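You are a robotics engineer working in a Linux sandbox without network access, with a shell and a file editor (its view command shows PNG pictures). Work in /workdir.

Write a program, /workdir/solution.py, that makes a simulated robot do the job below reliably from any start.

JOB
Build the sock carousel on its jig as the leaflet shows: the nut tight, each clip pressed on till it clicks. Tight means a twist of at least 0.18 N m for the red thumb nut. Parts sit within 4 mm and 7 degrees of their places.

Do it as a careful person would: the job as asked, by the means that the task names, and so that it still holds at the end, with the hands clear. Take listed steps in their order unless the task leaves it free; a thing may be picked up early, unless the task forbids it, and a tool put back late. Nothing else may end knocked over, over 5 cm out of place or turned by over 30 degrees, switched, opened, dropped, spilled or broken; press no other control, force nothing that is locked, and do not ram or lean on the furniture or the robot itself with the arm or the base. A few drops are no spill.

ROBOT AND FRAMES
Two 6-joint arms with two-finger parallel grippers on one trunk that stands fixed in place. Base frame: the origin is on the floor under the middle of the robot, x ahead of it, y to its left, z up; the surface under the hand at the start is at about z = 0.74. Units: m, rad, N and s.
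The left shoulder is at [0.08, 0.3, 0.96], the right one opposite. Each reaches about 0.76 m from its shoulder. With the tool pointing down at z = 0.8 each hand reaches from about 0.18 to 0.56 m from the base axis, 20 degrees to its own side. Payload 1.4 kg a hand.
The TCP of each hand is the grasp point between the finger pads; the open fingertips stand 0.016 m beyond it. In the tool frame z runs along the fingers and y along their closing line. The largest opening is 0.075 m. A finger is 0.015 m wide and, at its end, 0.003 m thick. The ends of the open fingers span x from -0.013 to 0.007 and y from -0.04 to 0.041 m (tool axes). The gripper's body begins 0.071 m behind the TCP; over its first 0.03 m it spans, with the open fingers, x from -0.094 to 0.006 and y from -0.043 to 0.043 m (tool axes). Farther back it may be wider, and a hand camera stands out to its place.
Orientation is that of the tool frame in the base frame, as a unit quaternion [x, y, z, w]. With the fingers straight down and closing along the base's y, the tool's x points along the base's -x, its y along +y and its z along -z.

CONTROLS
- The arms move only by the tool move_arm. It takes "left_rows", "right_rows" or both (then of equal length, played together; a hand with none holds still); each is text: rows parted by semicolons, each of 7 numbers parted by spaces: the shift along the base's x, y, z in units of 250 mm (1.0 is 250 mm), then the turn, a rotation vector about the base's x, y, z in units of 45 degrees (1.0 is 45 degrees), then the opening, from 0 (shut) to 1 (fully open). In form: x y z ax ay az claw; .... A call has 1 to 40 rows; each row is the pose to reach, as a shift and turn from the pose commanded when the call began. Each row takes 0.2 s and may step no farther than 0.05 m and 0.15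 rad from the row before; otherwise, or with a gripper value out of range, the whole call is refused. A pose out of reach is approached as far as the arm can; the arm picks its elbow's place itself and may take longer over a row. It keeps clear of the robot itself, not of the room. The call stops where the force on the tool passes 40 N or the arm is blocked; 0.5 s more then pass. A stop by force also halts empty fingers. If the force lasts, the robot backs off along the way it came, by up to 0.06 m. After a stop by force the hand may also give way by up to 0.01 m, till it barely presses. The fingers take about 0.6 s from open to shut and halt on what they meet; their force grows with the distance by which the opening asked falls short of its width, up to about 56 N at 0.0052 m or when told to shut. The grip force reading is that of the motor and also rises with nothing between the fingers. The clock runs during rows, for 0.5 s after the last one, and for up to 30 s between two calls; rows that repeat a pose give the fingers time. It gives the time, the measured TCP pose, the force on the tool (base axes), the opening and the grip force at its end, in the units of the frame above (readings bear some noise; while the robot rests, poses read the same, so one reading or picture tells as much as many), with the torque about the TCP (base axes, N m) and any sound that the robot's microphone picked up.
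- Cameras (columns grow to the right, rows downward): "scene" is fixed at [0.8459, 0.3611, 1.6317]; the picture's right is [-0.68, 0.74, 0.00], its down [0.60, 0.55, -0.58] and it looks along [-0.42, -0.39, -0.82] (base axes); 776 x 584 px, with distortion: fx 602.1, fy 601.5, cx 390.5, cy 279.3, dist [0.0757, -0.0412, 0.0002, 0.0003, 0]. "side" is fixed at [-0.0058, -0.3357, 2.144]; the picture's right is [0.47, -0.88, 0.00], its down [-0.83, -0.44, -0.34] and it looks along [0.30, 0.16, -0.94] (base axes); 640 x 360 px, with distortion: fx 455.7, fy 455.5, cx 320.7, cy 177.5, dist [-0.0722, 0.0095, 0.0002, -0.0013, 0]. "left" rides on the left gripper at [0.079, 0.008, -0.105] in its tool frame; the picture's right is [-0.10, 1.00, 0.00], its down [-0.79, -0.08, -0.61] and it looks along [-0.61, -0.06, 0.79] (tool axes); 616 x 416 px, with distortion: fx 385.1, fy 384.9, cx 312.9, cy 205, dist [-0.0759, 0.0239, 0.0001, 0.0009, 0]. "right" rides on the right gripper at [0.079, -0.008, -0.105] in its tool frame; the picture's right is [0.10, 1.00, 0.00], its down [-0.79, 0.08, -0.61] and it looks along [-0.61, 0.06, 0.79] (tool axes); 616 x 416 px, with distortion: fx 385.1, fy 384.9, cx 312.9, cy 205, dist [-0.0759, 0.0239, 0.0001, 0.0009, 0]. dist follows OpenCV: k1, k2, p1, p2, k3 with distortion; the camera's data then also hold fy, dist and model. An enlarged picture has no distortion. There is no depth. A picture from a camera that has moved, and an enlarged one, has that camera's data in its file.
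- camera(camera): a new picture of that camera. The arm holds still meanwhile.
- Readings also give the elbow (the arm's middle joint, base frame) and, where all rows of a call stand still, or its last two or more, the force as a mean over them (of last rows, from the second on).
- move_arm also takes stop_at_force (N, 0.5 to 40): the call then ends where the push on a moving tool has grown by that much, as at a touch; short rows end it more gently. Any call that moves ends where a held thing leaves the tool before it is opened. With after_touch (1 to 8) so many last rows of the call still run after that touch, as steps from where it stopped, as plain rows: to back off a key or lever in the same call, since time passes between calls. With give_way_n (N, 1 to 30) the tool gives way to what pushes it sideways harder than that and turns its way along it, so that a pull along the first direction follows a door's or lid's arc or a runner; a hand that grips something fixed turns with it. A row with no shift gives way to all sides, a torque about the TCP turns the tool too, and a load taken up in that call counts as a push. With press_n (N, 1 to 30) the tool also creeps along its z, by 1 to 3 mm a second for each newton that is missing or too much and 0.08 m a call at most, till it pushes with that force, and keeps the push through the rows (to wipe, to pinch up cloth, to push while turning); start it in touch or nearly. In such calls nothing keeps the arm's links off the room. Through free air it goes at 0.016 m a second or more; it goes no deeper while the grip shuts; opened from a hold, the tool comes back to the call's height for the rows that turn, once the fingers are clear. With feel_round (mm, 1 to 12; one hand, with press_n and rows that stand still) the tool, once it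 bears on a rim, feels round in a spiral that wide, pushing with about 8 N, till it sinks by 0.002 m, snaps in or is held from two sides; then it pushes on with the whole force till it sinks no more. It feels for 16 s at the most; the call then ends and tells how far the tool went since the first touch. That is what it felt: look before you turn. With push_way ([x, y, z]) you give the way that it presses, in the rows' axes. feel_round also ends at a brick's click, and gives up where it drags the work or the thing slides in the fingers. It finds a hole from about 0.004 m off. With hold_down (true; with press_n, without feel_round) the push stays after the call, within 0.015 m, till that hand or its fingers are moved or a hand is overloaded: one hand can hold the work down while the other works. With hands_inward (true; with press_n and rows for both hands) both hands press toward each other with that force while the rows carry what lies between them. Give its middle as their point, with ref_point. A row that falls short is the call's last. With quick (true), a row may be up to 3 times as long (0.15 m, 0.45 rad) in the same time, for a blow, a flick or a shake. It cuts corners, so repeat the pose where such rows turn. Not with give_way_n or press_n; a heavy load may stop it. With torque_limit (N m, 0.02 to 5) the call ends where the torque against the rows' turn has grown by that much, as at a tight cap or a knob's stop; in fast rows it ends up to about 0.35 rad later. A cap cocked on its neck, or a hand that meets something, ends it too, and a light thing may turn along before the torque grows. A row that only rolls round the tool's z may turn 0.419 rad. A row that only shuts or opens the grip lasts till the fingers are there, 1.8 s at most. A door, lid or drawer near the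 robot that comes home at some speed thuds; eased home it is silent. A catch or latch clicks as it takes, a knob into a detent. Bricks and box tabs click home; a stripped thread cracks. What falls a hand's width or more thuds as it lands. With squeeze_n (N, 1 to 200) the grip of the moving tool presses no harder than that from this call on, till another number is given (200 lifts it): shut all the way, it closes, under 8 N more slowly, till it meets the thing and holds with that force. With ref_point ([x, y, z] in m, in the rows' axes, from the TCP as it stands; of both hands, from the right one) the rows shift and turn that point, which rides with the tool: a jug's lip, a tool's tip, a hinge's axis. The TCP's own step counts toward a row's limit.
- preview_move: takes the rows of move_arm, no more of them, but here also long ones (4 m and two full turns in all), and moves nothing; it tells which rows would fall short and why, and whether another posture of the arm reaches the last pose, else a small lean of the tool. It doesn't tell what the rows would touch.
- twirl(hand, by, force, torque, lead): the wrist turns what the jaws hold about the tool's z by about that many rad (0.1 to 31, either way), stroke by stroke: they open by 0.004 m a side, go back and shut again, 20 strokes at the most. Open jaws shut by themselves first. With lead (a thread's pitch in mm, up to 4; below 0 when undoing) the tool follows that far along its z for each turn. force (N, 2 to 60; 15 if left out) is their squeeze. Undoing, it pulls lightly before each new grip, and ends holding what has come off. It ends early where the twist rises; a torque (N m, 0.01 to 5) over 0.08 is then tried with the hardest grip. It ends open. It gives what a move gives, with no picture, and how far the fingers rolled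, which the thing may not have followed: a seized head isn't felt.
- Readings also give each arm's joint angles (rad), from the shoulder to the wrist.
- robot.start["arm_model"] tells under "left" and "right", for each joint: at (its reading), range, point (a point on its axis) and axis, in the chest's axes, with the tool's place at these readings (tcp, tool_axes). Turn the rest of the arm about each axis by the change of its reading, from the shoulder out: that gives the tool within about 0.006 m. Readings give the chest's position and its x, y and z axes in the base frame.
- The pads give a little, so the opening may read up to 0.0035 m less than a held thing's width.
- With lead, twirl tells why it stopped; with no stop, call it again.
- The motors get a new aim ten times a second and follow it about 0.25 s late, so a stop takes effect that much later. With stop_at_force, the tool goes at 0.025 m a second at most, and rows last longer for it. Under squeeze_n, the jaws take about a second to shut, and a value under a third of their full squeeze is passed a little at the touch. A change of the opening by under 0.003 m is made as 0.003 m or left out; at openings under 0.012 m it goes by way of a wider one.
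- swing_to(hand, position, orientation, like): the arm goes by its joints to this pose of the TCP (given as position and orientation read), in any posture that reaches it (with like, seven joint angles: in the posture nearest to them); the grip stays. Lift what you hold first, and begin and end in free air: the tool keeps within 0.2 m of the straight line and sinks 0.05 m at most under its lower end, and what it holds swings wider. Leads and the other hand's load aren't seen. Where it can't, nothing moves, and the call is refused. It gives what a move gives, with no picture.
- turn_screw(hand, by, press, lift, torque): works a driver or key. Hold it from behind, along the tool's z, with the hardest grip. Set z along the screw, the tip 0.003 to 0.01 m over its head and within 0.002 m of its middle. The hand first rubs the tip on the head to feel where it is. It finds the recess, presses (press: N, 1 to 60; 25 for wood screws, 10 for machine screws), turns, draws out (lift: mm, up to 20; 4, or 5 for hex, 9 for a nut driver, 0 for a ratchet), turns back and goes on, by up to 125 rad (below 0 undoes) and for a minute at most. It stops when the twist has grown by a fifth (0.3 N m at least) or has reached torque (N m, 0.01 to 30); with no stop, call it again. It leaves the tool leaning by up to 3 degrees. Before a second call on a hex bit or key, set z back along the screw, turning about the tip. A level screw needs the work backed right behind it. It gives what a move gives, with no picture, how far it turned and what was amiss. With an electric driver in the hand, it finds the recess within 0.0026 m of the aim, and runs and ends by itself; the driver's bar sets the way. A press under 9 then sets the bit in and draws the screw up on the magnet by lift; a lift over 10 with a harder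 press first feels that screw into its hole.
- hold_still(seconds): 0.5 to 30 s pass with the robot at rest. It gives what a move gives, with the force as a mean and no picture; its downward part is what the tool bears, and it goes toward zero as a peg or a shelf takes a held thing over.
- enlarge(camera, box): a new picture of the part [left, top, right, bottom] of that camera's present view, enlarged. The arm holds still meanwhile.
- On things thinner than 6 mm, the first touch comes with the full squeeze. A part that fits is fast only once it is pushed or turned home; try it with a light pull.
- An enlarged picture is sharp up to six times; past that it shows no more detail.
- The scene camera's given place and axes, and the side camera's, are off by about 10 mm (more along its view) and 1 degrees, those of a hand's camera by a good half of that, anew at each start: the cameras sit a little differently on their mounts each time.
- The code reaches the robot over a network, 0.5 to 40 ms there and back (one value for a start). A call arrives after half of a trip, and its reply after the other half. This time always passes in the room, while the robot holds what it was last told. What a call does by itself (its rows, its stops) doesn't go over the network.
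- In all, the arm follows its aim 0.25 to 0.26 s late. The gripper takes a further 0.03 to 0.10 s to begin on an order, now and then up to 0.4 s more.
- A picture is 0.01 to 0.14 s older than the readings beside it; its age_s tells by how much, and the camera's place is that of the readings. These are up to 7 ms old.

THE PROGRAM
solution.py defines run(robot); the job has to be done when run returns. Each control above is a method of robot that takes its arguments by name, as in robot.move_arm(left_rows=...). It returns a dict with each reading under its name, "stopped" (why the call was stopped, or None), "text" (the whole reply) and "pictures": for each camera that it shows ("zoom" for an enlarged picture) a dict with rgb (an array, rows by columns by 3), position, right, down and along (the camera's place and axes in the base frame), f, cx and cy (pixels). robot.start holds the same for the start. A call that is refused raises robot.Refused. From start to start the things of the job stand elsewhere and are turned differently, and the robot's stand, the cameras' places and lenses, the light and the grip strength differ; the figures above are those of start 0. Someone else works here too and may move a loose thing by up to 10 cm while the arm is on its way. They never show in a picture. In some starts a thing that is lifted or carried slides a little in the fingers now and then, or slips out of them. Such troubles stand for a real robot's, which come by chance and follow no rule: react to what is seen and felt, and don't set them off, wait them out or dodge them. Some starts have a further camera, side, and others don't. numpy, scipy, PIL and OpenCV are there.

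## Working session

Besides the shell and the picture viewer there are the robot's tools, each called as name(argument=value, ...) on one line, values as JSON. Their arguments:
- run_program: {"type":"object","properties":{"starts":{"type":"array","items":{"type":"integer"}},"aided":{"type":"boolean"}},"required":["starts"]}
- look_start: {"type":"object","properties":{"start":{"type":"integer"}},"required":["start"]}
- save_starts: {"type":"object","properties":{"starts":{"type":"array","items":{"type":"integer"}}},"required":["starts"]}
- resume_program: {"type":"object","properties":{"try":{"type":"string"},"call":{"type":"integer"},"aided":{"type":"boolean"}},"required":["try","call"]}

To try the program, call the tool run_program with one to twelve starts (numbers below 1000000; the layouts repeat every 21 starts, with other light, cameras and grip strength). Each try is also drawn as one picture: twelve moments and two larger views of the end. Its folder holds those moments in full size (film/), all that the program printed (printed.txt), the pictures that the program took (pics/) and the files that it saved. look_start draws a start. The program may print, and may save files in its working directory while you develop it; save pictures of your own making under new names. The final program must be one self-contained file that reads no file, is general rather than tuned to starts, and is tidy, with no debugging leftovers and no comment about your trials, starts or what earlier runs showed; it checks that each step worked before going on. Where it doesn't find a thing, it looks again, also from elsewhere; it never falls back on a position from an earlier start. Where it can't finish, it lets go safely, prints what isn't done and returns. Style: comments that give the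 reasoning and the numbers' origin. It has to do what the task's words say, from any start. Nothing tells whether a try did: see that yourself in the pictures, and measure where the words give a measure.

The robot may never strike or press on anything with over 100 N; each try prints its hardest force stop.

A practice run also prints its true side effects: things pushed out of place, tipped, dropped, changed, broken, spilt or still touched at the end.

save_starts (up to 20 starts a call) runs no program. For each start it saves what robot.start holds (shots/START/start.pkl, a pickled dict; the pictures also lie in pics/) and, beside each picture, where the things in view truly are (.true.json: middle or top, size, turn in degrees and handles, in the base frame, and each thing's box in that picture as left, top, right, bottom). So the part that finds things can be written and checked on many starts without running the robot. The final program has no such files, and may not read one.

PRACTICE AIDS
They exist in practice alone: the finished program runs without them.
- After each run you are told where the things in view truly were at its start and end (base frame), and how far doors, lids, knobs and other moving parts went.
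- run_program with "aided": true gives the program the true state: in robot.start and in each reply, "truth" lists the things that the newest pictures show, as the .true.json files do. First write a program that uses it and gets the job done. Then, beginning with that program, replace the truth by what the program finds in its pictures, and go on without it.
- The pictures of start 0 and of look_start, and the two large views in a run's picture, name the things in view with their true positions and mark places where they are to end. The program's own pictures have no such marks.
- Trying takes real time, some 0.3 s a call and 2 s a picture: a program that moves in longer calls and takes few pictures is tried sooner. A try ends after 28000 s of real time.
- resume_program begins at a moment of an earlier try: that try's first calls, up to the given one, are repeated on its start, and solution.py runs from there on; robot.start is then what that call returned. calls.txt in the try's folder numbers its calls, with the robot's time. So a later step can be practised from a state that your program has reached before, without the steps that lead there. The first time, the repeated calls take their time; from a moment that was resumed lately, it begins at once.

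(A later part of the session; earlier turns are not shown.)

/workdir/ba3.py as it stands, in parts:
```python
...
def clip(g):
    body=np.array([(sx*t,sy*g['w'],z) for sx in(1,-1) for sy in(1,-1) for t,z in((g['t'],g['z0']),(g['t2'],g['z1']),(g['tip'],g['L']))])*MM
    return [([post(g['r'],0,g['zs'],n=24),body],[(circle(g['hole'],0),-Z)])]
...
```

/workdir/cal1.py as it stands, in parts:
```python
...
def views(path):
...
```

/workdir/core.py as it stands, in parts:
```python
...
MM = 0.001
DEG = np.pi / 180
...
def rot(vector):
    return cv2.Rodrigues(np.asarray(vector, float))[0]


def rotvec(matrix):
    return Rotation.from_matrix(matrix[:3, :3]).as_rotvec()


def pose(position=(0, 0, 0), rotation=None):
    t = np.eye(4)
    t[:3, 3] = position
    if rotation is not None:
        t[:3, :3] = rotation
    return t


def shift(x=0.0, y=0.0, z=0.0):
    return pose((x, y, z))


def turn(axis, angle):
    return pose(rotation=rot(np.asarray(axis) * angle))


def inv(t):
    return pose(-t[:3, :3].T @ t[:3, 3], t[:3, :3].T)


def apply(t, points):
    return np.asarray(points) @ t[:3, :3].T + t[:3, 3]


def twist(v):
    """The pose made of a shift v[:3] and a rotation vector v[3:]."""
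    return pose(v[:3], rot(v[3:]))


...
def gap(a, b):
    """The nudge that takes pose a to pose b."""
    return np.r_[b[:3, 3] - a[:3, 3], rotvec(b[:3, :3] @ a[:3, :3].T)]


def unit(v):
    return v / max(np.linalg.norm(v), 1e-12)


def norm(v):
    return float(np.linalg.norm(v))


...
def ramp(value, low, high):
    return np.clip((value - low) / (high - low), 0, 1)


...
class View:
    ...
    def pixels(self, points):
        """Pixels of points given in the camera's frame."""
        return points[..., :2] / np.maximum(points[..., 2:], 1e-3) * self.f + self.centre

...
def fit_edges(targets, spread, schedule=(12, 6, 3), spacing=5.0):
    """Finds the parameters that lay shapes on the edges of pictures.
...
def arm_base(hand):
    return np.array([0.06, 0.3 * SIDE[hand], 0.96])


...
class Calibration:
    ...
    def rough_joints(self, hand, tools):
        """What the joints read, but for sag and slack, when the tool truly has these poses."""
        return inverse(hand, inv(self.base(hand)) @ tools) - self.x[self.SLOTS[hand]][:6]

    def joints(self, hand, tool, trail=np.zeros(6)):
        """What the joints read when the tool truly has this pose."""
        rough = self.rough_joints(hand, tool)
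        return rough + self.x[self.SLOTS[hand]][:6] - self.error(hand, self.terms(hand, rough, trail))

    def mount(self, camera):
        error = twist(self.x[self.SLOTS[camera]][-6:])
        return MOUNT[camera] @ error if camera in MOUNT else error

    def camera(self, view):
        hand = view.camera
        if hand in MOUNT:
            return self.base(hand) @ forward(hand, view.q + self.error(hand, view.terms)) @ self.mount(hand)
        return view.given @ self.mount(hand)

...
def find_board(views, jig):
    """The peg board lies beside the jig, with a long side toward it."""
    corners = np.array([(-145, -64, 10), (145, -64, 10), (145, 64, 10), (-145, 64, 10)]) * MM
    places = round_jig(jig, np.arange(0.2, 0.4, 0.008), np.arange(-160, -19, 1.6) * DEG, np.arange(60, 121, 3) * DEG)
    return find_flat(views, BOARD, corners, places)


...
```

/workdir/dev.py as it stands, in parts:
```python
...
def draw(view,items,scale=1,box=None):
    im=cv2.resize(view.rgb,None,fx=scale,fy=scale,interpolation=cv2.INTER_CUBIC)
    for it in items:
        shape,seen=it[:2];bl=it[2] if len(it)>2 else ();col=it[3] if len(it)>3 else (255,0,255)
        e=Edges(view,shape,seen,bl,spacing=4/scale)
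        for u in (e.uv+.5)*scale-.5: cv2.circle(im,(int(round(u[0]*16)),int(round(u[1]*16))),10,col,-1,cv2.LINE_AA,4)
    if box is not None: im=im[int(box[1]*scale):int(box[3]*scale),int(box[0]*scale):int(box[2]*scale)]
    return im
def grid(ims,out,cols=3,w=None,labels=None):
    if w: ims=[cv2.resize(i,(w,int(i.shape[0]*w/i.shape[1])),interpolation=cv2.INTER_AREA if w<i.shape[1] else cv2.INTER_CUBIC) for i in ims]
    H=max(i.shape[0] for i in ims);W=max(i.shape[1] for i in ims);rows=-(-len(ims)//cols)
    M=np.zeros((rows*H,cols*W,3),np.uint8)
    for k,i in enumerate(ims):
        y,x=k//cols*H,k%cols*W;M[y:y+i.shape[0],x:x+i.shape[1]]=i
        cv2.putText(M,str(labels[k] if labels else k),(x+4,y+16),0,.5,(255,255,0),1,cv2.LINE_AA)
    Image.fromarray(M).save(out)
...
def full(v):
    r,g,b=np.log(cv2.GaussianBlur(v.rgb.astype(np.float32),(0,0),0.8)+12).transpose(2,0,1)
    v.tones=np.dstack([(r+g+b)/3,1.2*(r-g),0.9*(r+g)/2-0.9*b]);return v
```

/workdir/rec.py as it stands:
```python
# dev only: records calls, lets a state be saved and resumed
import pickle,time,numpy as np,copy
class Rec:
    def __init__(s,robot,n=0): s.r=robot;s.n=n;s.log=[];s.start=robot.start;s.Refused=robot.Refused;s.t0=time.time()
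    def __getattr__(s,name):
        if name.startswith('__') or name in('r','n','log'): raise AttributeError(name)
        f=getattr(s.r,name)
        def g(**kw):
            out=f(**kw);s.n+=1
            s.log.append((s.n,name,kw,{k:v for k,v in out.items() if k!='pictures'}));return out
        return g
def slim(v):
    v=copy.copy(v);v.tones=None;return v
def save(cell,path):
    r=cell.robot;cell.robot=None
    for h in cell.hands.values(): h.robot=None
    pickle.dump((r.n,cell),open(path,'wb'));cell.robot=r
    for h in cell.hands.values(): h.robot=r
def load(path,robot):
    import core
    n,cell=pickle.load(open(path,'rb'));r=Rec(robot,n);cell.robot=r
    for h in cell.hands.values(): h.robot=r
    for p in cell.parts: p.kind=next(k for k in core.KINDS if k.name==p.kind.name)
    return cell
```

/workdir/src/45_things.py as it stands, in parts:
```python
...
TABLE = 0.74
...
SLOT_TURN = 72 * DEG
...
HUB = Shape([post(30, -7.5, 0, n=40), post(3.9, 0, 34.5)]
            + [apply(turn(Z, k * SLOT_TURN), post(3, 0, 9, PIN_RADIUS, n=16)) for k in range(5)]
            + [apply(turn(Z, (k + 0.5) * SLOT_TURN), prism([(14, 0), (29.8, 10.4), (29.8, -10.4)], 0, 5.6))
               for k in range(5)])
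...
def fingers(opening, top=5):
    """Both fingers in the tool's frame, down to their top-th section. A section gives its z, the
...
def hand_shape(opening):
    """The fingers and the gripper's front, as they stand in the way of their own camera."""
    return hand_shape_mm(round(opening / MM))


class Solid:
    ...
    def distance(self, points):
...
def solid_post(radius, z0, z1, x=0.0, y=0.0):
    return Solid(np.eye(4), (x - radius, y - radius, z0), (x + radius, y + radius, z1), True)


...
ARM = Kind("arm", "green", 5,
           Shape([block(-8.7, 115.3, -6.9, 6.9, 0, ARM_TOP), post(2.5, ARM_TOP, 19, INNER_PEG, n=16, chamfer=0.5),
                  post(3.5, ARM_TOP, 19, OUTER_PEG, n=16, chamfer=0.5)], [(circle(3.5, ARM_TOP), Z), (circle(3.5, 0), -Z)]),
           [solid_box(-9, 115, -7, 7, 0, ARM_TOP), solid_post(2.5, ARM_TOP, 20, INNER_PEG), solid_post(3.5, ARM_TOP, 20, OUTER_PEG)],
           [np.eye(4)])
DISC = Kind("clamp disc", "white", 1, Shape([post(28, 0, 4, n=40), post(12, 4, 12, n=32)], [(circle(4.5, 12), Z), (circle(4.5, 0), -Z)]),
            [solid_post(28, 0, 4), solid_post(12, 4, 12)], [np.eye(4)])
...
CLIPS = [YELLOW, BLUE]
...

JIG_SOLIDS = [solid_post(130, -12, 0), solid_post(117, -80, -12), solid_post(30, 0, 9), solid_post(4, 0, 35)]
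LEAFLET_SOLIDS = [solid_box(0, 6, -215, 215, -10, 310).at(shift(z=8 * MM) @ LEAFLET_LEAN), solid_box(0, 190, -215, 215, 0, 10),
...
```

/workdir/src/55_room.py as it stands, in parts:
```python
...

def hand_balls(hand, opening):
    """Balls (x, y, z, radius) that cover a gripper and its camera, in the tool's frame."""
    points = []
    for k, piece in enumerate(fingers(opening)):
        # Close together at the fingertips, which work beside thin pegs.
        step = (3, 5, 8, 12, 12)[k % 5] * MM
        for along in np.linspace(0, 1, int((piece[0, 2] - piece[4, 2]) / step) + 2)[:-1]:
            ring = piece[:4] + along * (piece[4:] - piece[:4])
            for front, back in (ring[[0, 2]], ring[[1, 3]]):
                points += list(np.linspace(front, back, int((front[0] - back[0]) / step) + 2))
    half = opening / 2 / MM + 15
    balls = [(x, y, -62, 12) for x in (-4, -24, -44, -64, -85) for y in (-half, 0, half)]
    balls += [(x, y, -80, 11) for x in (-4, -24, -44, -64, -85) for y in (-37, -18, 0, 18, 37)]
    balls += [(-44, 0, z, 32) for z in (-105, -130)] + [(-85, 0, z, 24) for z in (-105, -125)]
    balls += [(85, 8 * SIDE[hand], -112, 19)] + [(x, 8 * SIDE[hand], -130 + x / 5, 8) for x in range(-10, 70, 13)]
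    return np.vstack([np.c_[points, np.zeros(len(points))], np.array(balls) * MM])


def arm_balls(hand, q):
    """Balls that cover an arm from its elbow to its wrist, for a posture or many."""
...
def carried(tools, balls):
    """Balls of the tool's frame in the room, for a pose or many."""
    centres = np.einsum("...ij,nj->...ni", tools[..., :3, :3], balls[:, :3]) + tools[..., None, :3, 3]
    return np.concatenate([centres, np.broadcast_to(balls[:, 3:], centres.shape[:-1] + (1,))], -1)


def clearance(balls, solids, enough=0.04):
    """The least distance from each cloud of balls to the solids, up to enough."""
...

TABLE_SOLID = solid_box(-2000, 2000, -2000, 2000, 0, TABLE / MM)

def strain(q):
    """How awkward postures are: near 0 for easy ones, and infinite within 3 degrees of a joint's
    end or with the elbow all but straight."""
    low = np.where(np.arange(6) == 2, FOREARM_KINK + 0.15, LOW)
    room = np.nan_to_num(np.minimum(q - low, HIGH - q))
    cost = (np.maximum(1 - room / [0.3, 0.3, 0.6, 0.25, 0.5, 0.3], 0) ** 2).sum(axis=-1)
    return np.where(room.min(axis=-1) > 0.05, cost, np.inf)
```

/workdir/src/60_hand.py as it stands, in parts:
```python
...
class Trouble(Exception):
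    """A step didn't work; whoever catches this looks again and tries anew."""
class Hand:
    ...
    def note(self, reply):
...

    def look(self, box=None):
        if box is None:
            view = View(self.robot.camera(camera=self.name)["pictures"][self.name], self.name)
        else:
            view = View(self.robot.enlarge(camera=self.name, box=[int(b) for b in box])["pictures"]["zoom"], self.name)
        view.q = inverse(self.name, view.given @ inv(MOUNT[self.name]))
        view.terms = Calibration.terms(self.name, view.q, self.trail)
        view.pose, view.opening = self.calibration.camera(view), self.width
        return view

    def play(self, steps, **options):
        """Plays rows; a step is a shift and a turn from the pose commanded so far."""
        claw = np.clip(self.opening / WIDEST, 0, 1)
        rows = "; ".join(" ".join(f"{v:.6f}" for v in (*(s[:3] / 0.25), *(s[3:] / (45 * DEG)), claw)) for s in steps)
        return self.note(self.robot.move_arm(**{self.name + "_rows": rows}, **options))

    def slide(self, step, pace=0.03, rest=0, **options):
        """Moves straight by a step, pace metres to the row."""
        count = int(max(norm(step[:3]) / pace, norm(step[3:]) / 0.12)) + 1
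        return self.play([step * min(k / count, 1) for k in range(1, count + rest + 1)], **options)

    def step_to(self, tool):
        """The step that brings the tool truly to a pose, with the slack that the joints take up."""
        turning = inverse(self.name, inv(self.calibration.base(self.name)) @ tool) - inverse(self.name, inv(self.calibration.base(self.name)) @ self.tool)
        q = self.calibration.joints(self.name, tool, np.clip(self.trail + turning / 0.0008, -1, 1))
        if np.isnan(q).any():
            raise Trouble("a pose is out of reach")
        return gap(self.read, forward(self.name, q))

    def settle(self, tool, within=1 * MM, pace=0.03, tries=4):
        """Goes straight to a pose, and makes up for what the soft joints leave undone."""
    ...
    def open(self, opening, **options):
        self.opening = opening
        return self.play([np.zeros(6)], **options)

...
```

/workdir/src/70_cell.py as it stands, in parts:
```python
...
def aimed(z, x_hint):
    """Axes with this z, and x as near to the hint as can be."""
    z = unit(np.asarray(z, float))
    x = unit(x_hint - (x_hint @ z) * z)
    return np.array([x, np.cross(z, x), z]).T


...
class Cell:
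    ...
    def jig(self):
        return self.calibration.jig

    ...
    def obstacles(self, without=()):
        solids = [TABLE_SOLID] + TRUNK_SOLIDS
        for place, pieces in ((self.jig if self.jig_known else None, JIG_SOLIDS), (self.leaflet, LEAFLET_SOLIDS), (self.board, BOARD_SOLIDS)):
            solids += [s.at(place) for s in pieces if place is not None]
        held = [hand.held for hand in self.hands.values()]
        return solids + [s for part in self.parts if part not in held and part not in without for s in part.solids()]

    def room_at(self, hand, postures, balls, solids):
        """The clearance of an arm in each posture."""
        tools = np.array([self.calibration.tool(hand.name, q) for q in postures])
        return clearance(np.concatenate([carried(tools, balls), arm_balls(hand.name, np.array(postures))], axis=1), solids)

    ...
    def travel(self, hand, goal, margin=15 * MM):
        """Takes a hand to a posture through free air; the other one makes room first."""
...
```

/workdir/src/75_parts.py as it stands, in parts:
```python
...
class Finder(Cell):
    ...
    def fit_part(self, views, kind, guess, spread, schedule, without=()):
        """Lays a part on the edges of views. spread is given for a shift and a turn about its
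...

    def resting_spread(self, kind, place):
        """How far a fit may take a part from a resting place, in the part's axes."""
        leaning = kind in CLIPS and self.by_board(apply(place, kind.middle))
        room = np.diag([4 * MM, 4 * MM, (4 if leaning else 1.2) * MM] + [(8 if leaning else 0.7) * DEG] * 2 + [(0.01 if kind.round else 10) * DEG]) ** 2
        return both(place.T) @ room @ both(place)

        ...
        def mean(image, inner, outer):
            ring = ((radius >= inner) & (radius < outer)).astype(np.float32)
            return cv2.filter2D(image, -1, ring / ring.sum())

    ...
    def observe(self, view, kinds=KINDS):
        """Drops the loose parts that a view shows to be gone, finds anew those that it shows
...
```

```bash
cd /workdir && cat > src/80_plan.py <<'E'


# ---------------------------------------------------------------- choosing grasps

# The middle of a pad's contact, and the corners of a fingertip, in the tool's frame.
PAD = np.array([0.5, 0, 10]) * MM
TIP = np.array([(6.2, 0, 15.5), (-4.5, 0, 15.5), (-17.9, 0, 2.4)]) * MM
HOVER = 40 * MM


def standing(part_place):
    return part_place[2, 2] > 0.9


def grips_on(kind, place):
    """Where a part at rest can be taken: a point, a closing line and the width there (in the
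    part's frame), the height that the fingertips stay above, and a cost."""
    floor = apply(place, kind.shape.corners)[:, 2].min()
    level = [axis for axis in (X, Y, Z) if abs((place[:3, :3] @ axis)[2]) < 0.5]
    if kind.round:
        point, width, under = (8.5, 24, 4) if kind is DISC else (11, 28, 5)
        return [(point * MM * Z, rot(Z * a) @ X, width * MM, floor + under * MM, 0) for a in np.arange(0, 180, 15) * DEG]
    if kind is ARM:
        # Near the hole, the push on the pin has little lever to turn the arm in the fingers.
        return [(np.array([x, 0, 5.5]) * MM, axis, (13.8 if axis is Y else 11) * MM, floor, (x - 22) / 60)
                for x in (22, 29, 37, 66, 80) for axis in level if axis is not X]
    shares = ((0.5, 0), (0.62, 0.3)) if standing(place) else ((0.72, 0), (0.6, 0.15), (0.45, 0.4), (0.25, 0.7))
    return [(share * kind.high[2] * Z, axis, 2 * kind.high[0] - 1.5 * MM, floor, cost)
            for share, cost in shares for axis in level if axis is not Z]


def grasps_of(kind, place):
    """Tool poses in a part's frame, leaning about the closing line by any angle that may be of use."""
    grasps = []
    for point, axis, width, floor, cost in grips_on(kind, place):
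        for way in (1, -1):
            line = way * place[:3, :3] @ axis
            upright = aimed(-Z + (Z @ line) * line, np.cross(line, -Z))
            for lean in np.arange(-48, 49, 6) * DEG:
                axes = rot(line * lean) @ upright
                tool = pose(apply(place, point) - axes @ PAD, axes)
                tool[2, 3] += max(floor + 1.5 * MM - apply(tool, TIP)[:, 2].min(), 0)
                grasps.append(SimpleNamespace(tool=inv(place) @ tool, width=width, lean=lean, cost=cost + 0.3 * lean ** 2))
    return grasps


def with_margin(balls):
    """The farther a point is from the fingertips, the less exactly its place is known."""
    return balls + np.outer(0.5 * MM + 0.05 * np.maximum(15 * MM - balls[:, 2], 0), [0, 0, 0, 1])


def backed(tool, distance):
    return tool @ shift(z=-distance)


class Planner(Finder):
    """Chooses a hand and a grasp that serve both to take a part and to put it in its place."""

    def effort(self, hand, tools):
        return strain(self.calibration.rough_joints(hand.name, tools))

    def room_for(self, hand, tools, balls, solids):
        """The least clearance of a hand and its arm over some poses, also from the arm itself."""
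        tools = np.array(tools)
        postures = self.calibration.rough_joints(hand.name, tools)
        if not np.isfinite(strain(postures)).all():
            return -1.0
        balls = carried(tools, balls)
        return min(clearance(balls, solids).min(), clearance(arm_balls(hand.name, postures), solids).min() - 12 * MM,
                   own_room(hand.name, postures, balls).min())

    def opening_for(self, hand, tool, width, solids):
        """The widest useful opening with which the fingers pass the neighbours on their way in
        or out, and the cost of the squeeze. None if there is no room."""
        way = [backed(tool, d * HOVER) for d in (0, 0.2, 0.5, 1)]
        for spare, cost in ((8, 0), (6, 0.1), (4, 0.4), (2.5, 1.0)):
            opening = width + 2 * spare * MM
            balls = with_margin(hand_balls(hand.name, opening))
            if self.room_for(hand, way, balls, solids) > 0:
                # What merely is under the fingertips doesn't count as near.
                near = clearance(carried(shift(z=3 * MM) @ tool, balls), solids)
                return opening, cost + 0.6 * float(1 - ramp(near, 0, 3 * MM))
        return None, np.inf

    def way_out(self, hand, kind, tool, grasp, solids):
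        """A shift that takes a gripped part clear: straight up, or else back along the fingers."""
        balls = np.vstack([with_margin(hand_balls(hand.name, grasp.width)), carried(inv(grasp.tool), kind.balls)])
        away = unit((tool[:3, 3] - self.jig[:3, 3]) * [1, 1, 0])
        for way in (Z, -tool[:3, 2], unit(Z + away), unit(Z + X), unit(0.5 * Z + away), unit(0.5 * Z + X)):
            if self.room_for(hand, [pose(way * d * HOVER) @ tool for d in (0.3, 0.6, 1)], balls, solids) > -0.5 * MM:
                return way * HOVER
        return None

    def plan(self, part, place, goals, then=None, limit=6.0, hands=None, upright=False):
        """The cheapest way to take a part from a place to one of the goals, or None.

        then(hand, grasp, goal) gives a further cost for what is to follow."""
        kind, solids = part.kind, self.obstacles([part])
        grasps = [g for g in grasps_of(kind, place) if not upright or g.lean == 0]
        tools, goals = np.array([g.tool for g in grasps]), np.array(goals)
        options = []
        for hand in hands or self.hands.values():
            first = self.effort(hand, place @ tools) + self.effort(hand, place @ tools @ shift(z=-HOVER)) + [g.cost for g in grasps]
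            some = np.flatnonzero(first < limit)
            puts = goals[:, None] @ tools[some]
            costs = first[some] + self.effort(hand, puts) + self.effort(hand, shift(z=HOVER) @ puts)
            options += [(costs[j, i], hand, some[i], j) for j, i in np.argwhere(costs < limit)]
        options.sort(key=lambda option: option[0])
        takes, best, tried = {}, None, 0
        for cost, hand, i, j in options:
            if cost >= limit - 0.05 or tried > 150:
                break
            grasp = grasps[i]
            if (hand, i) not in takes:
                opening, extra = self.opening_for(hand, place @ grasp.tool, grasp.width, solids)
                out = self.way_out(hand, kind, place @ grasp.tool, grasp, solids) if opening else None
                takes[hand, i] = opening, out, np.inf if out is None else extra + 0.3 * (1 - out[2] / HOVER)
            opening, out, extra = takes[hand, i]
            cost += extra
            if cost >= limit:
                continue
            tried += 1
            release, extra = self.opening_for(hand, goals[j] @ grasp.tool, grasp.width, solids)
            cost += extra / 2
            if cost >= limit or self.room_for(hand, [shift(z=d * HOVER) @ goals[j] @ grasp.tool for d in (0.4, 1)],
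                                              with_margin(hand_balls(hand.name, grasp.width)), solids) < 0:
                continue
            cost += then(hand, grasp, goals[j]) if then else 0
            if cost < limit:
                limit = cost
                best = SimpleNamespace(cost=cost, hand=hand, part=part, place=place, grasp=grasp, opening=opening, out=out,
                                       goal=goals[j], release=release)
        return best
E
python - <<'E'
def sub(f,a,b):
    s=open(f).read();assert s.count(a)==1,(f,a,s.count(a));open(f,'w').write(s.replace(a,b))
sub('/workdir/src/55_room.py','''def hand_balls(hand, opening):
    """Balls (x, y, z, radius) that cover a gripper and its camera, in the tool's frame."""
    points = []
''','''def hand_balls(hand, opening):
    """Balls (x, y, z, radius) that cover a gripper and its camera, in the tool's frame."""
    return hand_balls_mm(hand, round(opening / MM))


@functools.lru_cache(maxsize=None)
def hand_balls_mm(hand, opening):
    points, opening = [], opening * MM
''')
sub('/workdir/src/55_room.py','''TABLE_SOLID =''','''def own_room(hand, q, balls):
    """The distance from balls that a hand carries to its own arm's base and upper arm."""
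    shoulder, elbow = arm_base(hand), arm_balls(hand, q)[..., :1, :3]
    centres, radii, upper = balls[..., :3] - shoulder, balls[..., 3], elbow - shoulder
    along = np.clip((centres * upper).sum(axis=-1, keepdims=True) / (upper * upper).sum(axis=-1, keepdims=True), 0, 1)
    to_base = solid_post(65, -80, 60).distance(centres)
    return (np.minimum(np.linalg.norm(centres - along * upper, axis=-1) - 0.05, to_base) - radii).min(axis=-1)


TABLE_SOLID =''')
sub('/workdir/src/45_things.py','solid_post(30, 0, 9)','solid_post(31.5, 0, 6), solid_post(24, 0, 9)')
sub('/workdir/src/70_cell.py','''        return clearance(np.concatenate([carried(tools, balls), arm_balls(hand.name, np.array(postures))], axis=1), solids)''',
'''        postures, balls = np.array(postures), carried(tools, balls)
        return np.minimum(clearance(np.concatenate([balls, arm_balls(hand.name, postures)], axis=1), solids),
                          own_room(hand.name, postures, balls) + 10 * MM)''')
sub('/workdir/src/60_hand.py','''        return self.note(self.robot.move_arm(**{self.name + "_rows": rows}, **options))''',
'''        reply = self.note(self.robot.move_arm(**{self.name + "_rows": rows}, **options))
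        if "out of reach" in reply["text"]:
            raise Trouble(f"the {self.name} arm can't reach a pose")
        return reply''')
sub('/workdir/src/60_hand.py','''    def look(self, box=None):
''','''    def zoom(self, points, margin):
        """An enlarged picture of some points, with a margin in metres round them."""
        view = self.any_view
        seen = apply(inv(self.tool @ self.calibration.mount(self.name)), points)
        uv = np.clip(view.pixels(seen), 0, view.size - 1)
        half = (np.ptp(uv, axis=0) / 2 + margin * view.f / seen[:, 2].mean()) / view.size
        half = np.clip(half.max(), 0.125, 0.49) * view.size
        middle = np.clip((uv.min(axis=0) + uv.max(axis=0)) / 2, half, view.size - 1 - half)
        return self.look([*(middle - half), *(middle + half)])

    def look(self, box=None):
''')
E
cat > src/85_handle.py <<'E'


# ---------------------------------------------------------------- taking and putting

class Handler(Planner):

    def go(self, hand, tool, margin=12 * MM):
        q = self.calibration.joints(hand.name, tool)
        if np.isnan(q).any():
            raise Trouble("a pose is out of reach")
        self.travel(hand, q, margin)

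    def pin_down(self, hand, part):
        """Finds a part's place exactly, and which way round it lies, in an enlarged picture."""
        kind = part.kind
        view = hand.zoom(apply(part.place, kind.shape.corners), 8 * MM)
        scale = view.f / norm(part.middle - view.pose[:3, 3])
        schedule = [max(3, int(mm * MM * scale)) for mm in (3, 2, 1, 0.6)]
        turns = [np.eye(4)]
        if kind is ARM:
            turns.append(turn(Z, np.pi))
        if kind in CLIPS:
            turns.append(turn(Z, np.pi / 2))
            if not standing(part.place):
                turns += [turn(X if abs(part.place[2, 0]) > 0.7 else Y, np.pi) @ t for t in turns]
        fits = []
        for t in turns:
            guess = part.place @ pose(kind.middle) @ t @ pose(-kind.middle)
            fits.append(self.fit_part([view], kind, guess, self.resting_spread(kind, guess, 3), schedule, [part]))
        part.place, score = max(fits, key=lambda fit: fit[1])
        self.trace("pin", view, [(kind.shape, part.place)], np.round([f[1] for f in fits], 2))
        return score

    def take(self, plan):
        """Looks at the part from close by, and takes it as planned. Tells whether it lay as
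        expected; if not, the list of parts has been brought up to date."""
        hand, part, grasp = plan.hand, plan.part, plan.grasp
        hand.opening = plan.opening
        self.go(hand, backed(plan.place @ grasp.tool, HOVER))
        self.observe(hand.look(), [part.kind])
        if part not in self.parts:
            return False
        self.pin_down(hand, part)
        if part.kind.round:
            part.place = pose(part.place[:3, 3], plan.place[:3, :3])
        tool = part.place @ grasp.tool
        change = gap(plan.place @ grasp.tool, tool)
        if norm(change[:3]) > 15 * MM or norm(change[3:]) > 10 * DEG:
            return False
        hand.settle(backed(tool, 14 * MM), 3 * MM, tries=1)
        miss = hand.settle(tool, 1.5 * MM, 8 * MM, tries=2)
        hand.open(0)
        self.trace("take", None, miss / MM, hand.width, hand.reply[hand.name + "_gripper_force"], hand.reply[hand.name + "_wrist_force"])
        if not grasp.width - 5 * MM < hand.width < grasp.width + 2.5 * MM:
            hand.open(plan.opening)
            hand.slide(hand.step_to(backed(tool, HOVER)))
            raise Trouble("the fingers didn't close on the " + part.kind.name)
        # The closing fingers square the part between them; only its place along them is open.
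        off = inv(hand.tool) @ tool
        hand.held, hand.grip = part, shift(x=off[0, 3], z=off[2, 3]) @ turn(Y, rotvec(off)[1]) @ inv(grasp.tool)
        hand.slide(np.r_[plan.out, 0, 0, 0], 0.015)
        return True

    def fit_held(self, hand, view):
        """Finds how the part sits in the fingers."""
        part, own = hand.held, inv(self.calibration.mount(hand.name))
        scale = view.f / 0.14
        schedule = [max(3, int(mm * MM * scale)) for mm in (3, 2, 1, 0.6)]
        blockers = [(hand_shape(view.opening), own, 0.8 * MM)]

        def place(x):
            return pose(PAD) @ twist(x) @ pose(-PAD) @ hand.grip

        x, covariance, (score,) = fit_edges([(view, part.kind.shape, lambda x: own @ place(x), blockers)],
                                            [2 * MM, 0.7 * MM, 1.5 * MM, 1.5 * DEG, 3 * DEG, 1.5 * DEG], schedule, 4.0)
        hand.grip = place(x)
        self.trace("held", view, [(part.kind.shape, view.pose @ own @ hand.grip)], round(score, 2), x / ([MM] * 3 + [DEG] * 3))
        return score

    def local_error(self, hand, view, things):
        """The shift by which fixed things appear off their known places, in this posture."""
        eye, centre = inv(view.pose), hand.tool[:3, 3]
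        blockers = self.blockers(view, [p for p in self.parts if p.fitted])
        targets = [(view, shape, lambda x, place=place: eye @ pose(x) @ place, blockers) for shape, place in things]
        scale = view.f / norm(centre - view.pose[:3, 3])
        x, _, scores = fit_edges(targets, [1.5 * MM, 1.5 * MM, 0.7 * MM], [max(3, int(mm * MM * scale)) for mm in (2.5, 1.5, 0.8)], 4.0)
        self.trace("target", view, [(shape, pose(x) @ place) for shape, place in things], np.round(scores, 2), x / MM)
        return x if max(scores) > 0.3 else np.zeros(3)
E
python - <<'E'
def sub(f,a,b):
    s=open(f).read();assert s.count(a)==1,(f,a,s.count(a));open(f,'w').write(s.replace(a,b))
sub('/workdir/src/75_parts.py','def resting_spread(self, kind, place):','def resting_spread(self, kind, place, height=1.2):')
sub('/workdir/src/75_parts.py','(4 if leaning else 1.2)','(5 if leaning else height)')
E
cat >> dev.py <<'E'
class Tracer:
    """dev: prints nothing to stdout; logs to trace.txt and keeps thumbnails"""
    def __init__(s): s.ims=[];s.views=[];s.f=open('trace.txt','w')
    def __call__(s,cell,tag,view,*a):
        n=getattr(cell.robot,'n',0)
        if view is not None:
            things,a=a[0],a[1:]
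            im=draw(view,[(sh,inv(view.pose)@p) for sh,p in things]);s.ims.append((im,f'{n} {tag}'))
            import rec;s.views.append((n,tag,rec.slim(view),[p for sh,p in things],{h.name:(h.grip,h.held and h.held.kind.name) for h in cell.hands.values()}))
        print(n,tag,*[np.round(x,2) if isinstance(x,np.ndarray) else round(x,4) if isinstance(x,float) else x for x in a],file=s.f,flush=True)
    def close(s):
        for k in range(0,len(s.ims),12): grid([i[0] for i in s.ims[k:k+12]],f'sheet{k//12}.png',4,460,[i[1] for i in s.ims[k:k+12]])
        pickle.dump(s.views,open('views.pkl','wb'))
E
cat > solution.py <<'E'
import sys,os,time,pickle
os.environ['OMP_NUM_THREADS']='1'
sys.path.insert(0,'/workdir')
from dev import *
import rec
cv2.setNumThreads(1)
def run(robot):
    c=rec.load('/workdir/s2.pkl',robot);r=c.robot;tr=Tracer();Handler.trace=lambda s,*a:tr(s,*a)
    try:
      for k in range(2):
        goals=[c.jig@turn(Z,j*SLOT_TURN)@shift(x=.021) for j in range(5)]
        goals=[g for g in goals if not any(p.fitted and norm(p.place[:3,3]-g[:3,3])<.005 for p in c.parts)]
        while True:
            t=time.time()
            pl=min(filter(None,[c.plan(p,p.place,goals) for p in c.parts if p.kind is ARM and not p.fitted]),key=lambda p:p.cost)
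            c.trace('plan',None,pl.cost,pl.hand.name,pl.grasp.lean/DEG,pl.grasp.tool[:3,3]/MM,pl.grasp.tool[0,0],time.time()-t)
            if c.take(pl): break
        h=pl.hand
        c.go(h,shift(z=.03)@pl.goal@inv(h.grip))
        h.settle(shift(z=.014)@pl.goal@inv(h.grip),1.5*MM,.01,2)
        v=h.zoom(np.array([pl.goal[:3,3],apply(h.tool,PAD)]),.025)
        c.fit_held(h,v);e=c.local_error(h,v,[(HUB,c.jig)]);goal=pose(e)@pl.goal
        m=h.settle(shift(z=.0105)@goal@inv(h.grip),.8*MM,.01,3);c.trace('over',None,m/MM)
        rec.save(c,f'over{k}.pkl')
        v=h.zoom(np.array([pl.goal[:3,3],apply(h.tool,PAD)]),.025);c.fit_held(h,v)
        rep=h.play([np.zeros(6)]*2,press_n=10,feel_round=3,push_way=[0,0,-1])
        c.trace('feel',None,gap(goal,h.tool@h.grip)/MM,rep['text'])
        v=h.zoom(np.array([pl.goal[:3,3],apply(h.tool,PAD)]),.025);c.fit_held(h,v)
        h.open(pl.release);h.held.place=pl.goal;h.held.fitted=True;h.held=None
        h.slide(h.step_to(backed(h.tool,HOVER)))
        v=h.look();c.trace('after',v,[(ARM.shape,pl.goal)])
      rec.save(c,'end.pkl')
    finally:
        tr.close();pickle.dump(r.log,open('log.pkl','wb'))
E
python build.py && python - <<'E'
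from dev import *
import rec,time
VS,log=pickle.load(open(f'runs/006_start2/log.pkl','rb'));n,c=pickle.load(open(f'runs/006_start2/state.pkl','rb'));c.__class__=Handler
for t,v,_ in VS: full(v).pose=c.calibration.camera(v)
c.board,sb=find_board([v for t,v,_ in VS if t!='cal'],c.jig[:3,3]);c.table=pose((*c.jig[:2,3],TABLE),c.board[:3,:3])
for t,v,_ in VS:
    if t!='fix': c.observe(v)
pickle.dump((n,c),open('s2.pkl','wb'))
goals=[c.jig@turn(Z,j*SLOT_TURN)@shift(x=.021) for j in range(5)]
for p in c.parts:
  if p.kind is ARM:
    t=time.time();pl=c.plan(p,p.place,goals);print(pl and (pl.cost,pl.hand.name,pl.grasp.lean/DEG,pl.grasp.tool[:3,3]/MM,pl.opening,pl.release),time.time()-t)
E
```

```text
(np.float64(0.18174118631337544), 'left', np.float64(-42.0), array([28.321, -0.036, 17.098]), 0.0298, 0.0298) 0.30228686332702637
(np.float64(0.052637890139143245), 'left', np.float64(24.0), array([26.529,  0.029, 17.407]), 0.0298, 0.0298) 0.07393097877502441
(np.float64(0.0), 'left', np.float64(0.0), array([21.476,  0.   , 16.804]), 0.0298, 0.0298) 0.0232086181640625
(np.float64(0.0), 'left', np.float64(0.0), array([21.57 ,  0.006, 16.781]), 0.0298, 0.0298) 0.02302408218383789
(np.float64(0.0), 'left', np.float64(0.0), array([22.521, -0.002, 16.933]), 0.0298, 0.0298) 0.022673368453979492
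```

resume_program(try="006_start2", call=76)

```text
start 2: the program ran to its end; ended at 184 s after 41 calls; force stops 0; side effects: none; picture: runs/008_start2/film.png
truly, at the start (base frame, m): carousel arm middle [0.364, 0.24, 0.75], turned 120.0 degrees; carousel arm middle [0.477, 0.269, 0.75], turned 130.0 degrees; carousel arm middle [0.332, 0.343, 0.75], turned -161.0 degrees; carousel arm middle [0.223, 0.476, 0.75], turned 22.0 degrees; carousel arm middle [0.417, 0.485, 0.75], turned 81.0 degrees; clamp disc middle [0.335, 0.455, 0.746], turned -21.0 degrees; red thumb nut middle [0.636, 0.311, 0.748], turned 156.0 degrees; yellow sock clip middle [0.434, -0.331, 0.747], turned -133.0 degrees; yellow sock clip middle [0.178, -0.096, 0.746], turned 103.0 degrees; yellow sock clip middle [0.504, -0.066, 0.746], turned 2.0 degrees; yellow sock clip middle [0.478, -0.247, 0.758], turned -16.0 degrees; yellow sock clip middle [0.327, -0.152, 0.746], turned 2.0 degrees; blue sock clip middle [0.382, -0.259, 0.76], turned -76.0 degrees; blue sock clip middle [0.316, -0.355, 0.748], turned -64.0 degrees; blue sock clip middle [0.178, -0.334, 0.748], turned 47.0 degrees; blue sock clip middle [0.526, -0.149, 0.748], turned -86.0 degrees
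truly, at the end (base frame, m): carousel arm middle [0.364, 0.24, 0.75], turned 120.0 degrees; carousel arm middle [0.477, 0.269, 0.75], turned 130.0 degrees; carousel arm middle [0.387, 0.122, 0.83], turned 71.0 degrees; carousel arm middle [0.223, 0.476, 0.75], turned 22.0 degrees; carousel arm middle [0.429, 0.05, 0.836], turned 0.0 degrees; clamp disc middle [0.335, 0.455, 0.746], turned -21.0 degrees; red thumb nut middle [0.636, 0.311, 0.748], turned 156.0 degrees; yellow sock clip middle [0.434, -0.331, 0.747], turned -133.0 degrees; yellow sock clip middle [0.504, -0.066, 0.746], turned 2.0 degrees; yellow sock clip middle [0.478, -0.247, 0.758], turned -16.0 degrees; blue sock clip middle [0.382, -0.259, 0.76], turned -76.0 degrees; blue sock clip middle [0.316, -0.355, 0.748], turned -64.0 degrees; blue sock clip middle [0.178, -0.334, 0.748], turned 47.0 degrees; blue sock clip middle [0.526, -0.149, 0.748], turned -86.0 degrees; blue sock clip middle [0.487, -0.106, 0.748], turned -120.0 degrees; carousel hub middle [0.363, 0.051, 0.804], turned -90.0 degrees
```

```bash
cd /workdir && d=$(ls -d runs/* | tail -1); echo $d; cat $d/trace.txt | cut -c1-1200
```

```text
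runs/008_start2
76 plan 0.0 left 0.0 [21.48  0.   16.8 ] 1.0 0.4315
79 pin [0.71 0.67]
83 take [ 0.12  1.56  0.74 -1.41 -6.97  1.69] 0.0132 58.9 [0.9, -0.1, -0.3]
88 held 0.64 [-0.39  0.44  0.45 -0.35 -0.42  0.03]
88 target [0.48] [ 0.94 -0.95  0.14]
89 over [ 0.42  0.15  0.01  0.6  -0.7   1.26]
90 held 0.63 [ 0.03  0.02 -0.01 -0.31 -0.03  0.01]
91 feel [ 0.43  0.11 -0.41  2.92 -2.59 -1.2 ] time: 145.1
left_position: [0.3772, 0.0886, 0.8393]
left_orientation: [0.798, 0.603, 0.02, -0.002]
left_wrist_force: [-1.8, 2.2, 0.5]
left_mean force: [0.19, -0.98, 5.43]
left_torque: [0.0, 0.02, 0.05]
left_grip_width: 0.0129
left_gripper_force: 58.4
left_joint angles: [0.71, 0.583, 0.0, 1.648, 0.908, 1.611, -1.136]
left_elbow: [0.1849, 0.192, 1.18]
right_position: [0.2536, -0.4337, 1.0498]
right_orientation: [0.288, 0.943, -0.054, 0.159]
right_wrist_force: [0.4, -0.4, -0.1]
right_mean force: [0.11, 0.22, -0.34]
right_torque: [0.03, 0.04, 0.03]
right_grip_width: 0.0
right_gripper_force: 42.6
right_joint angles: [-0.597, -0.243, 0.0, 1.752, 1.295, 1.58, -0.005]
right_elbow: [0.024, -0.2761, 1.2161]
left joints allow a turn about the tool's z of: [0.873, -3.316]
the left tool went since the first touch: [0.0, 0.0011, -0.0087]
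chest position: [-0.0, -0.0, 0.96]
chest axes: [[1.0, 0.0, 0.0], [0.0, 1.0, 0.0], [0.0, 0.0, 1.0]]
stopped in row 2 (left hand): it sank and bears again, or is held from two sides; the commanded pose is now the measured one
92 held 0.57 [-0.07  0.04  0.03 -0.49  0.26  0.03]
95 after
95 plan 0.0 left 0.0 [22.52 -0.   16.93] -1.0 0.4526
99 pin [0.49 0.49]
103 take [-1.62 -1.02 -0.84 -3.07  5.7   1.51] 0.0129 59.1 [-0.1, -0.9, 0.7]
108 held 0.29 [-0.94  0.6   1.19 -0.7   0.59 -0.31]
108 target [0.12] [-0.19 -0.05 -0.51]
111 over [-1.76  0.35 -1.44  0.73  5.65  4.4 ]
112 held 0.33 [-0.28 -0.05  1.08 -0.48  0.67  0.31]
113 feel [  1.27  -1.99   9.03 -26.25  11.18  -7.73] time: 182.3
left_position: [0.4082, 0.0445, 0.8482]
left_orientation: [-0.014, 1.0, -0.02, 0.02]
left_wrist_force: [-2.0, 2.8, 9.3]
left_mean force: [1.55, 0.46, 9.01]
left_torque: [0.01, 0.2, -0.06]
left_grip_width: 0.0129
left_gripper_force: 58.9
left_joint angles: [0.571, 0.792, 0.0, 1.239, 1.054, 1.56, 0.599]
left_elbow: [0.235, 0.187, 1.1449]
right_position: [0.2536, -0.4336, 1.0498]
right_orientation: [0.288, 0.943, -0.054, 0.159]
right_wrist_force: [-0.4, 0.5, -0.6]
right_mean force: [0.07, 0.03, 0.03]
right_torque: [0.0, 0.01, -0.01]
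right_grip_width: 0.0
right_gripper_force: 43.0
right_joint angles: [-0.597, -0.243, 0.0, 1.752, 1.295, 1.58, -0.005]
right_elbow: [0.024, -0.2761, 1.2161]
left joints allow a turn about the tool's z of: [2.793, -1.396]
the left tool went since the first touch: [0.0002, 0.0001, -0.0005]
chest position: [-0.0001, -0.0, 0.96]
chest axes: [[1.0, 0.0, 0.0001], [0.0, 1.0, 0.0], [-0.0001, 0.0, 1.0]]
114 held 0.38 [-0.23  0.    0.44 -0.41  0.02  0.21]
117 after
```

View /workdir/runs/008_start2/sheet0.png

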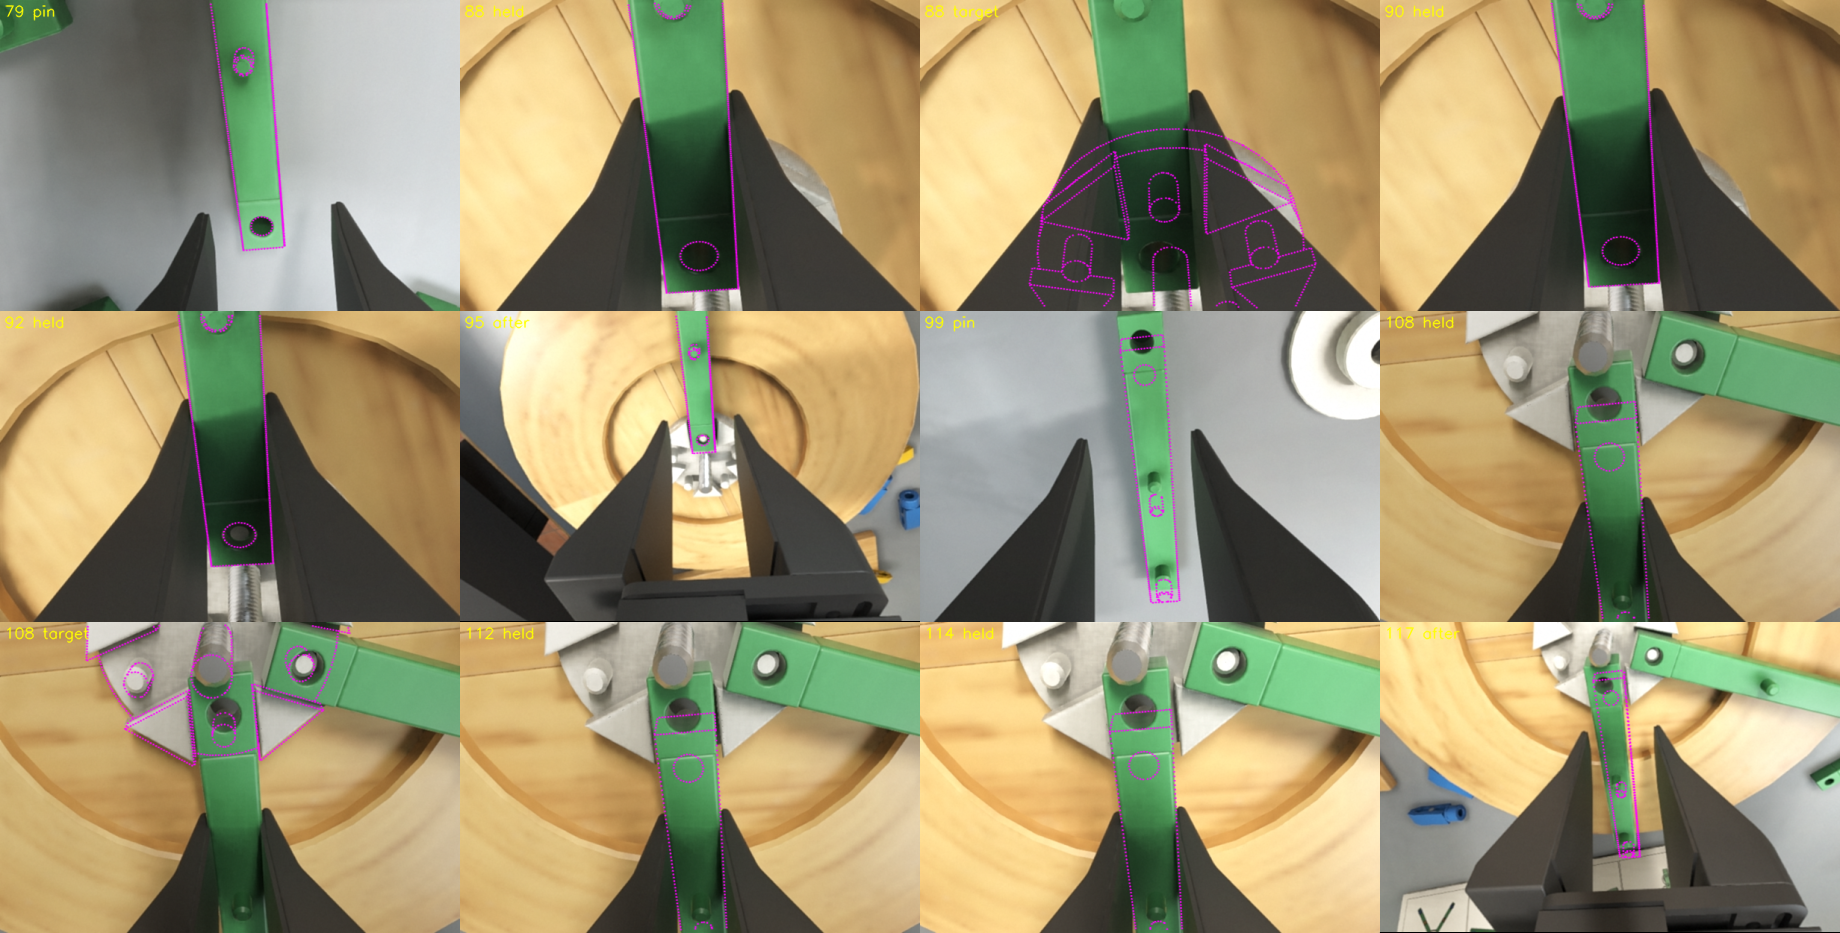

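```bash
cd /workdir && python -c "
import pickle
for n,name,kw,r in pickle.load(open('runs/008_start2/log.pkl','rb')):
    if n==113: print(r['stopped'], list(r.keys()))
"
```

```text
None ['stopped', 'text', 'time', 'left_position', 'left_orientation', 'left_wrist_force', 'left_mean force', 'left_torque', 'left_grip_width', 'left_gripper_force', 'left_joint angles', 'left_elbow', 'right_position', 'right_orientation', 'right_wrist_force', 'right_mean force', 'right_torque', 'right_grip_width', 'right_gripper_force', 'right_joint angles', 'right_elbow', "left joints allow a turn about the tool's z of", 'the left tool went since the first touch', 'chest position', 'chest axes']
```

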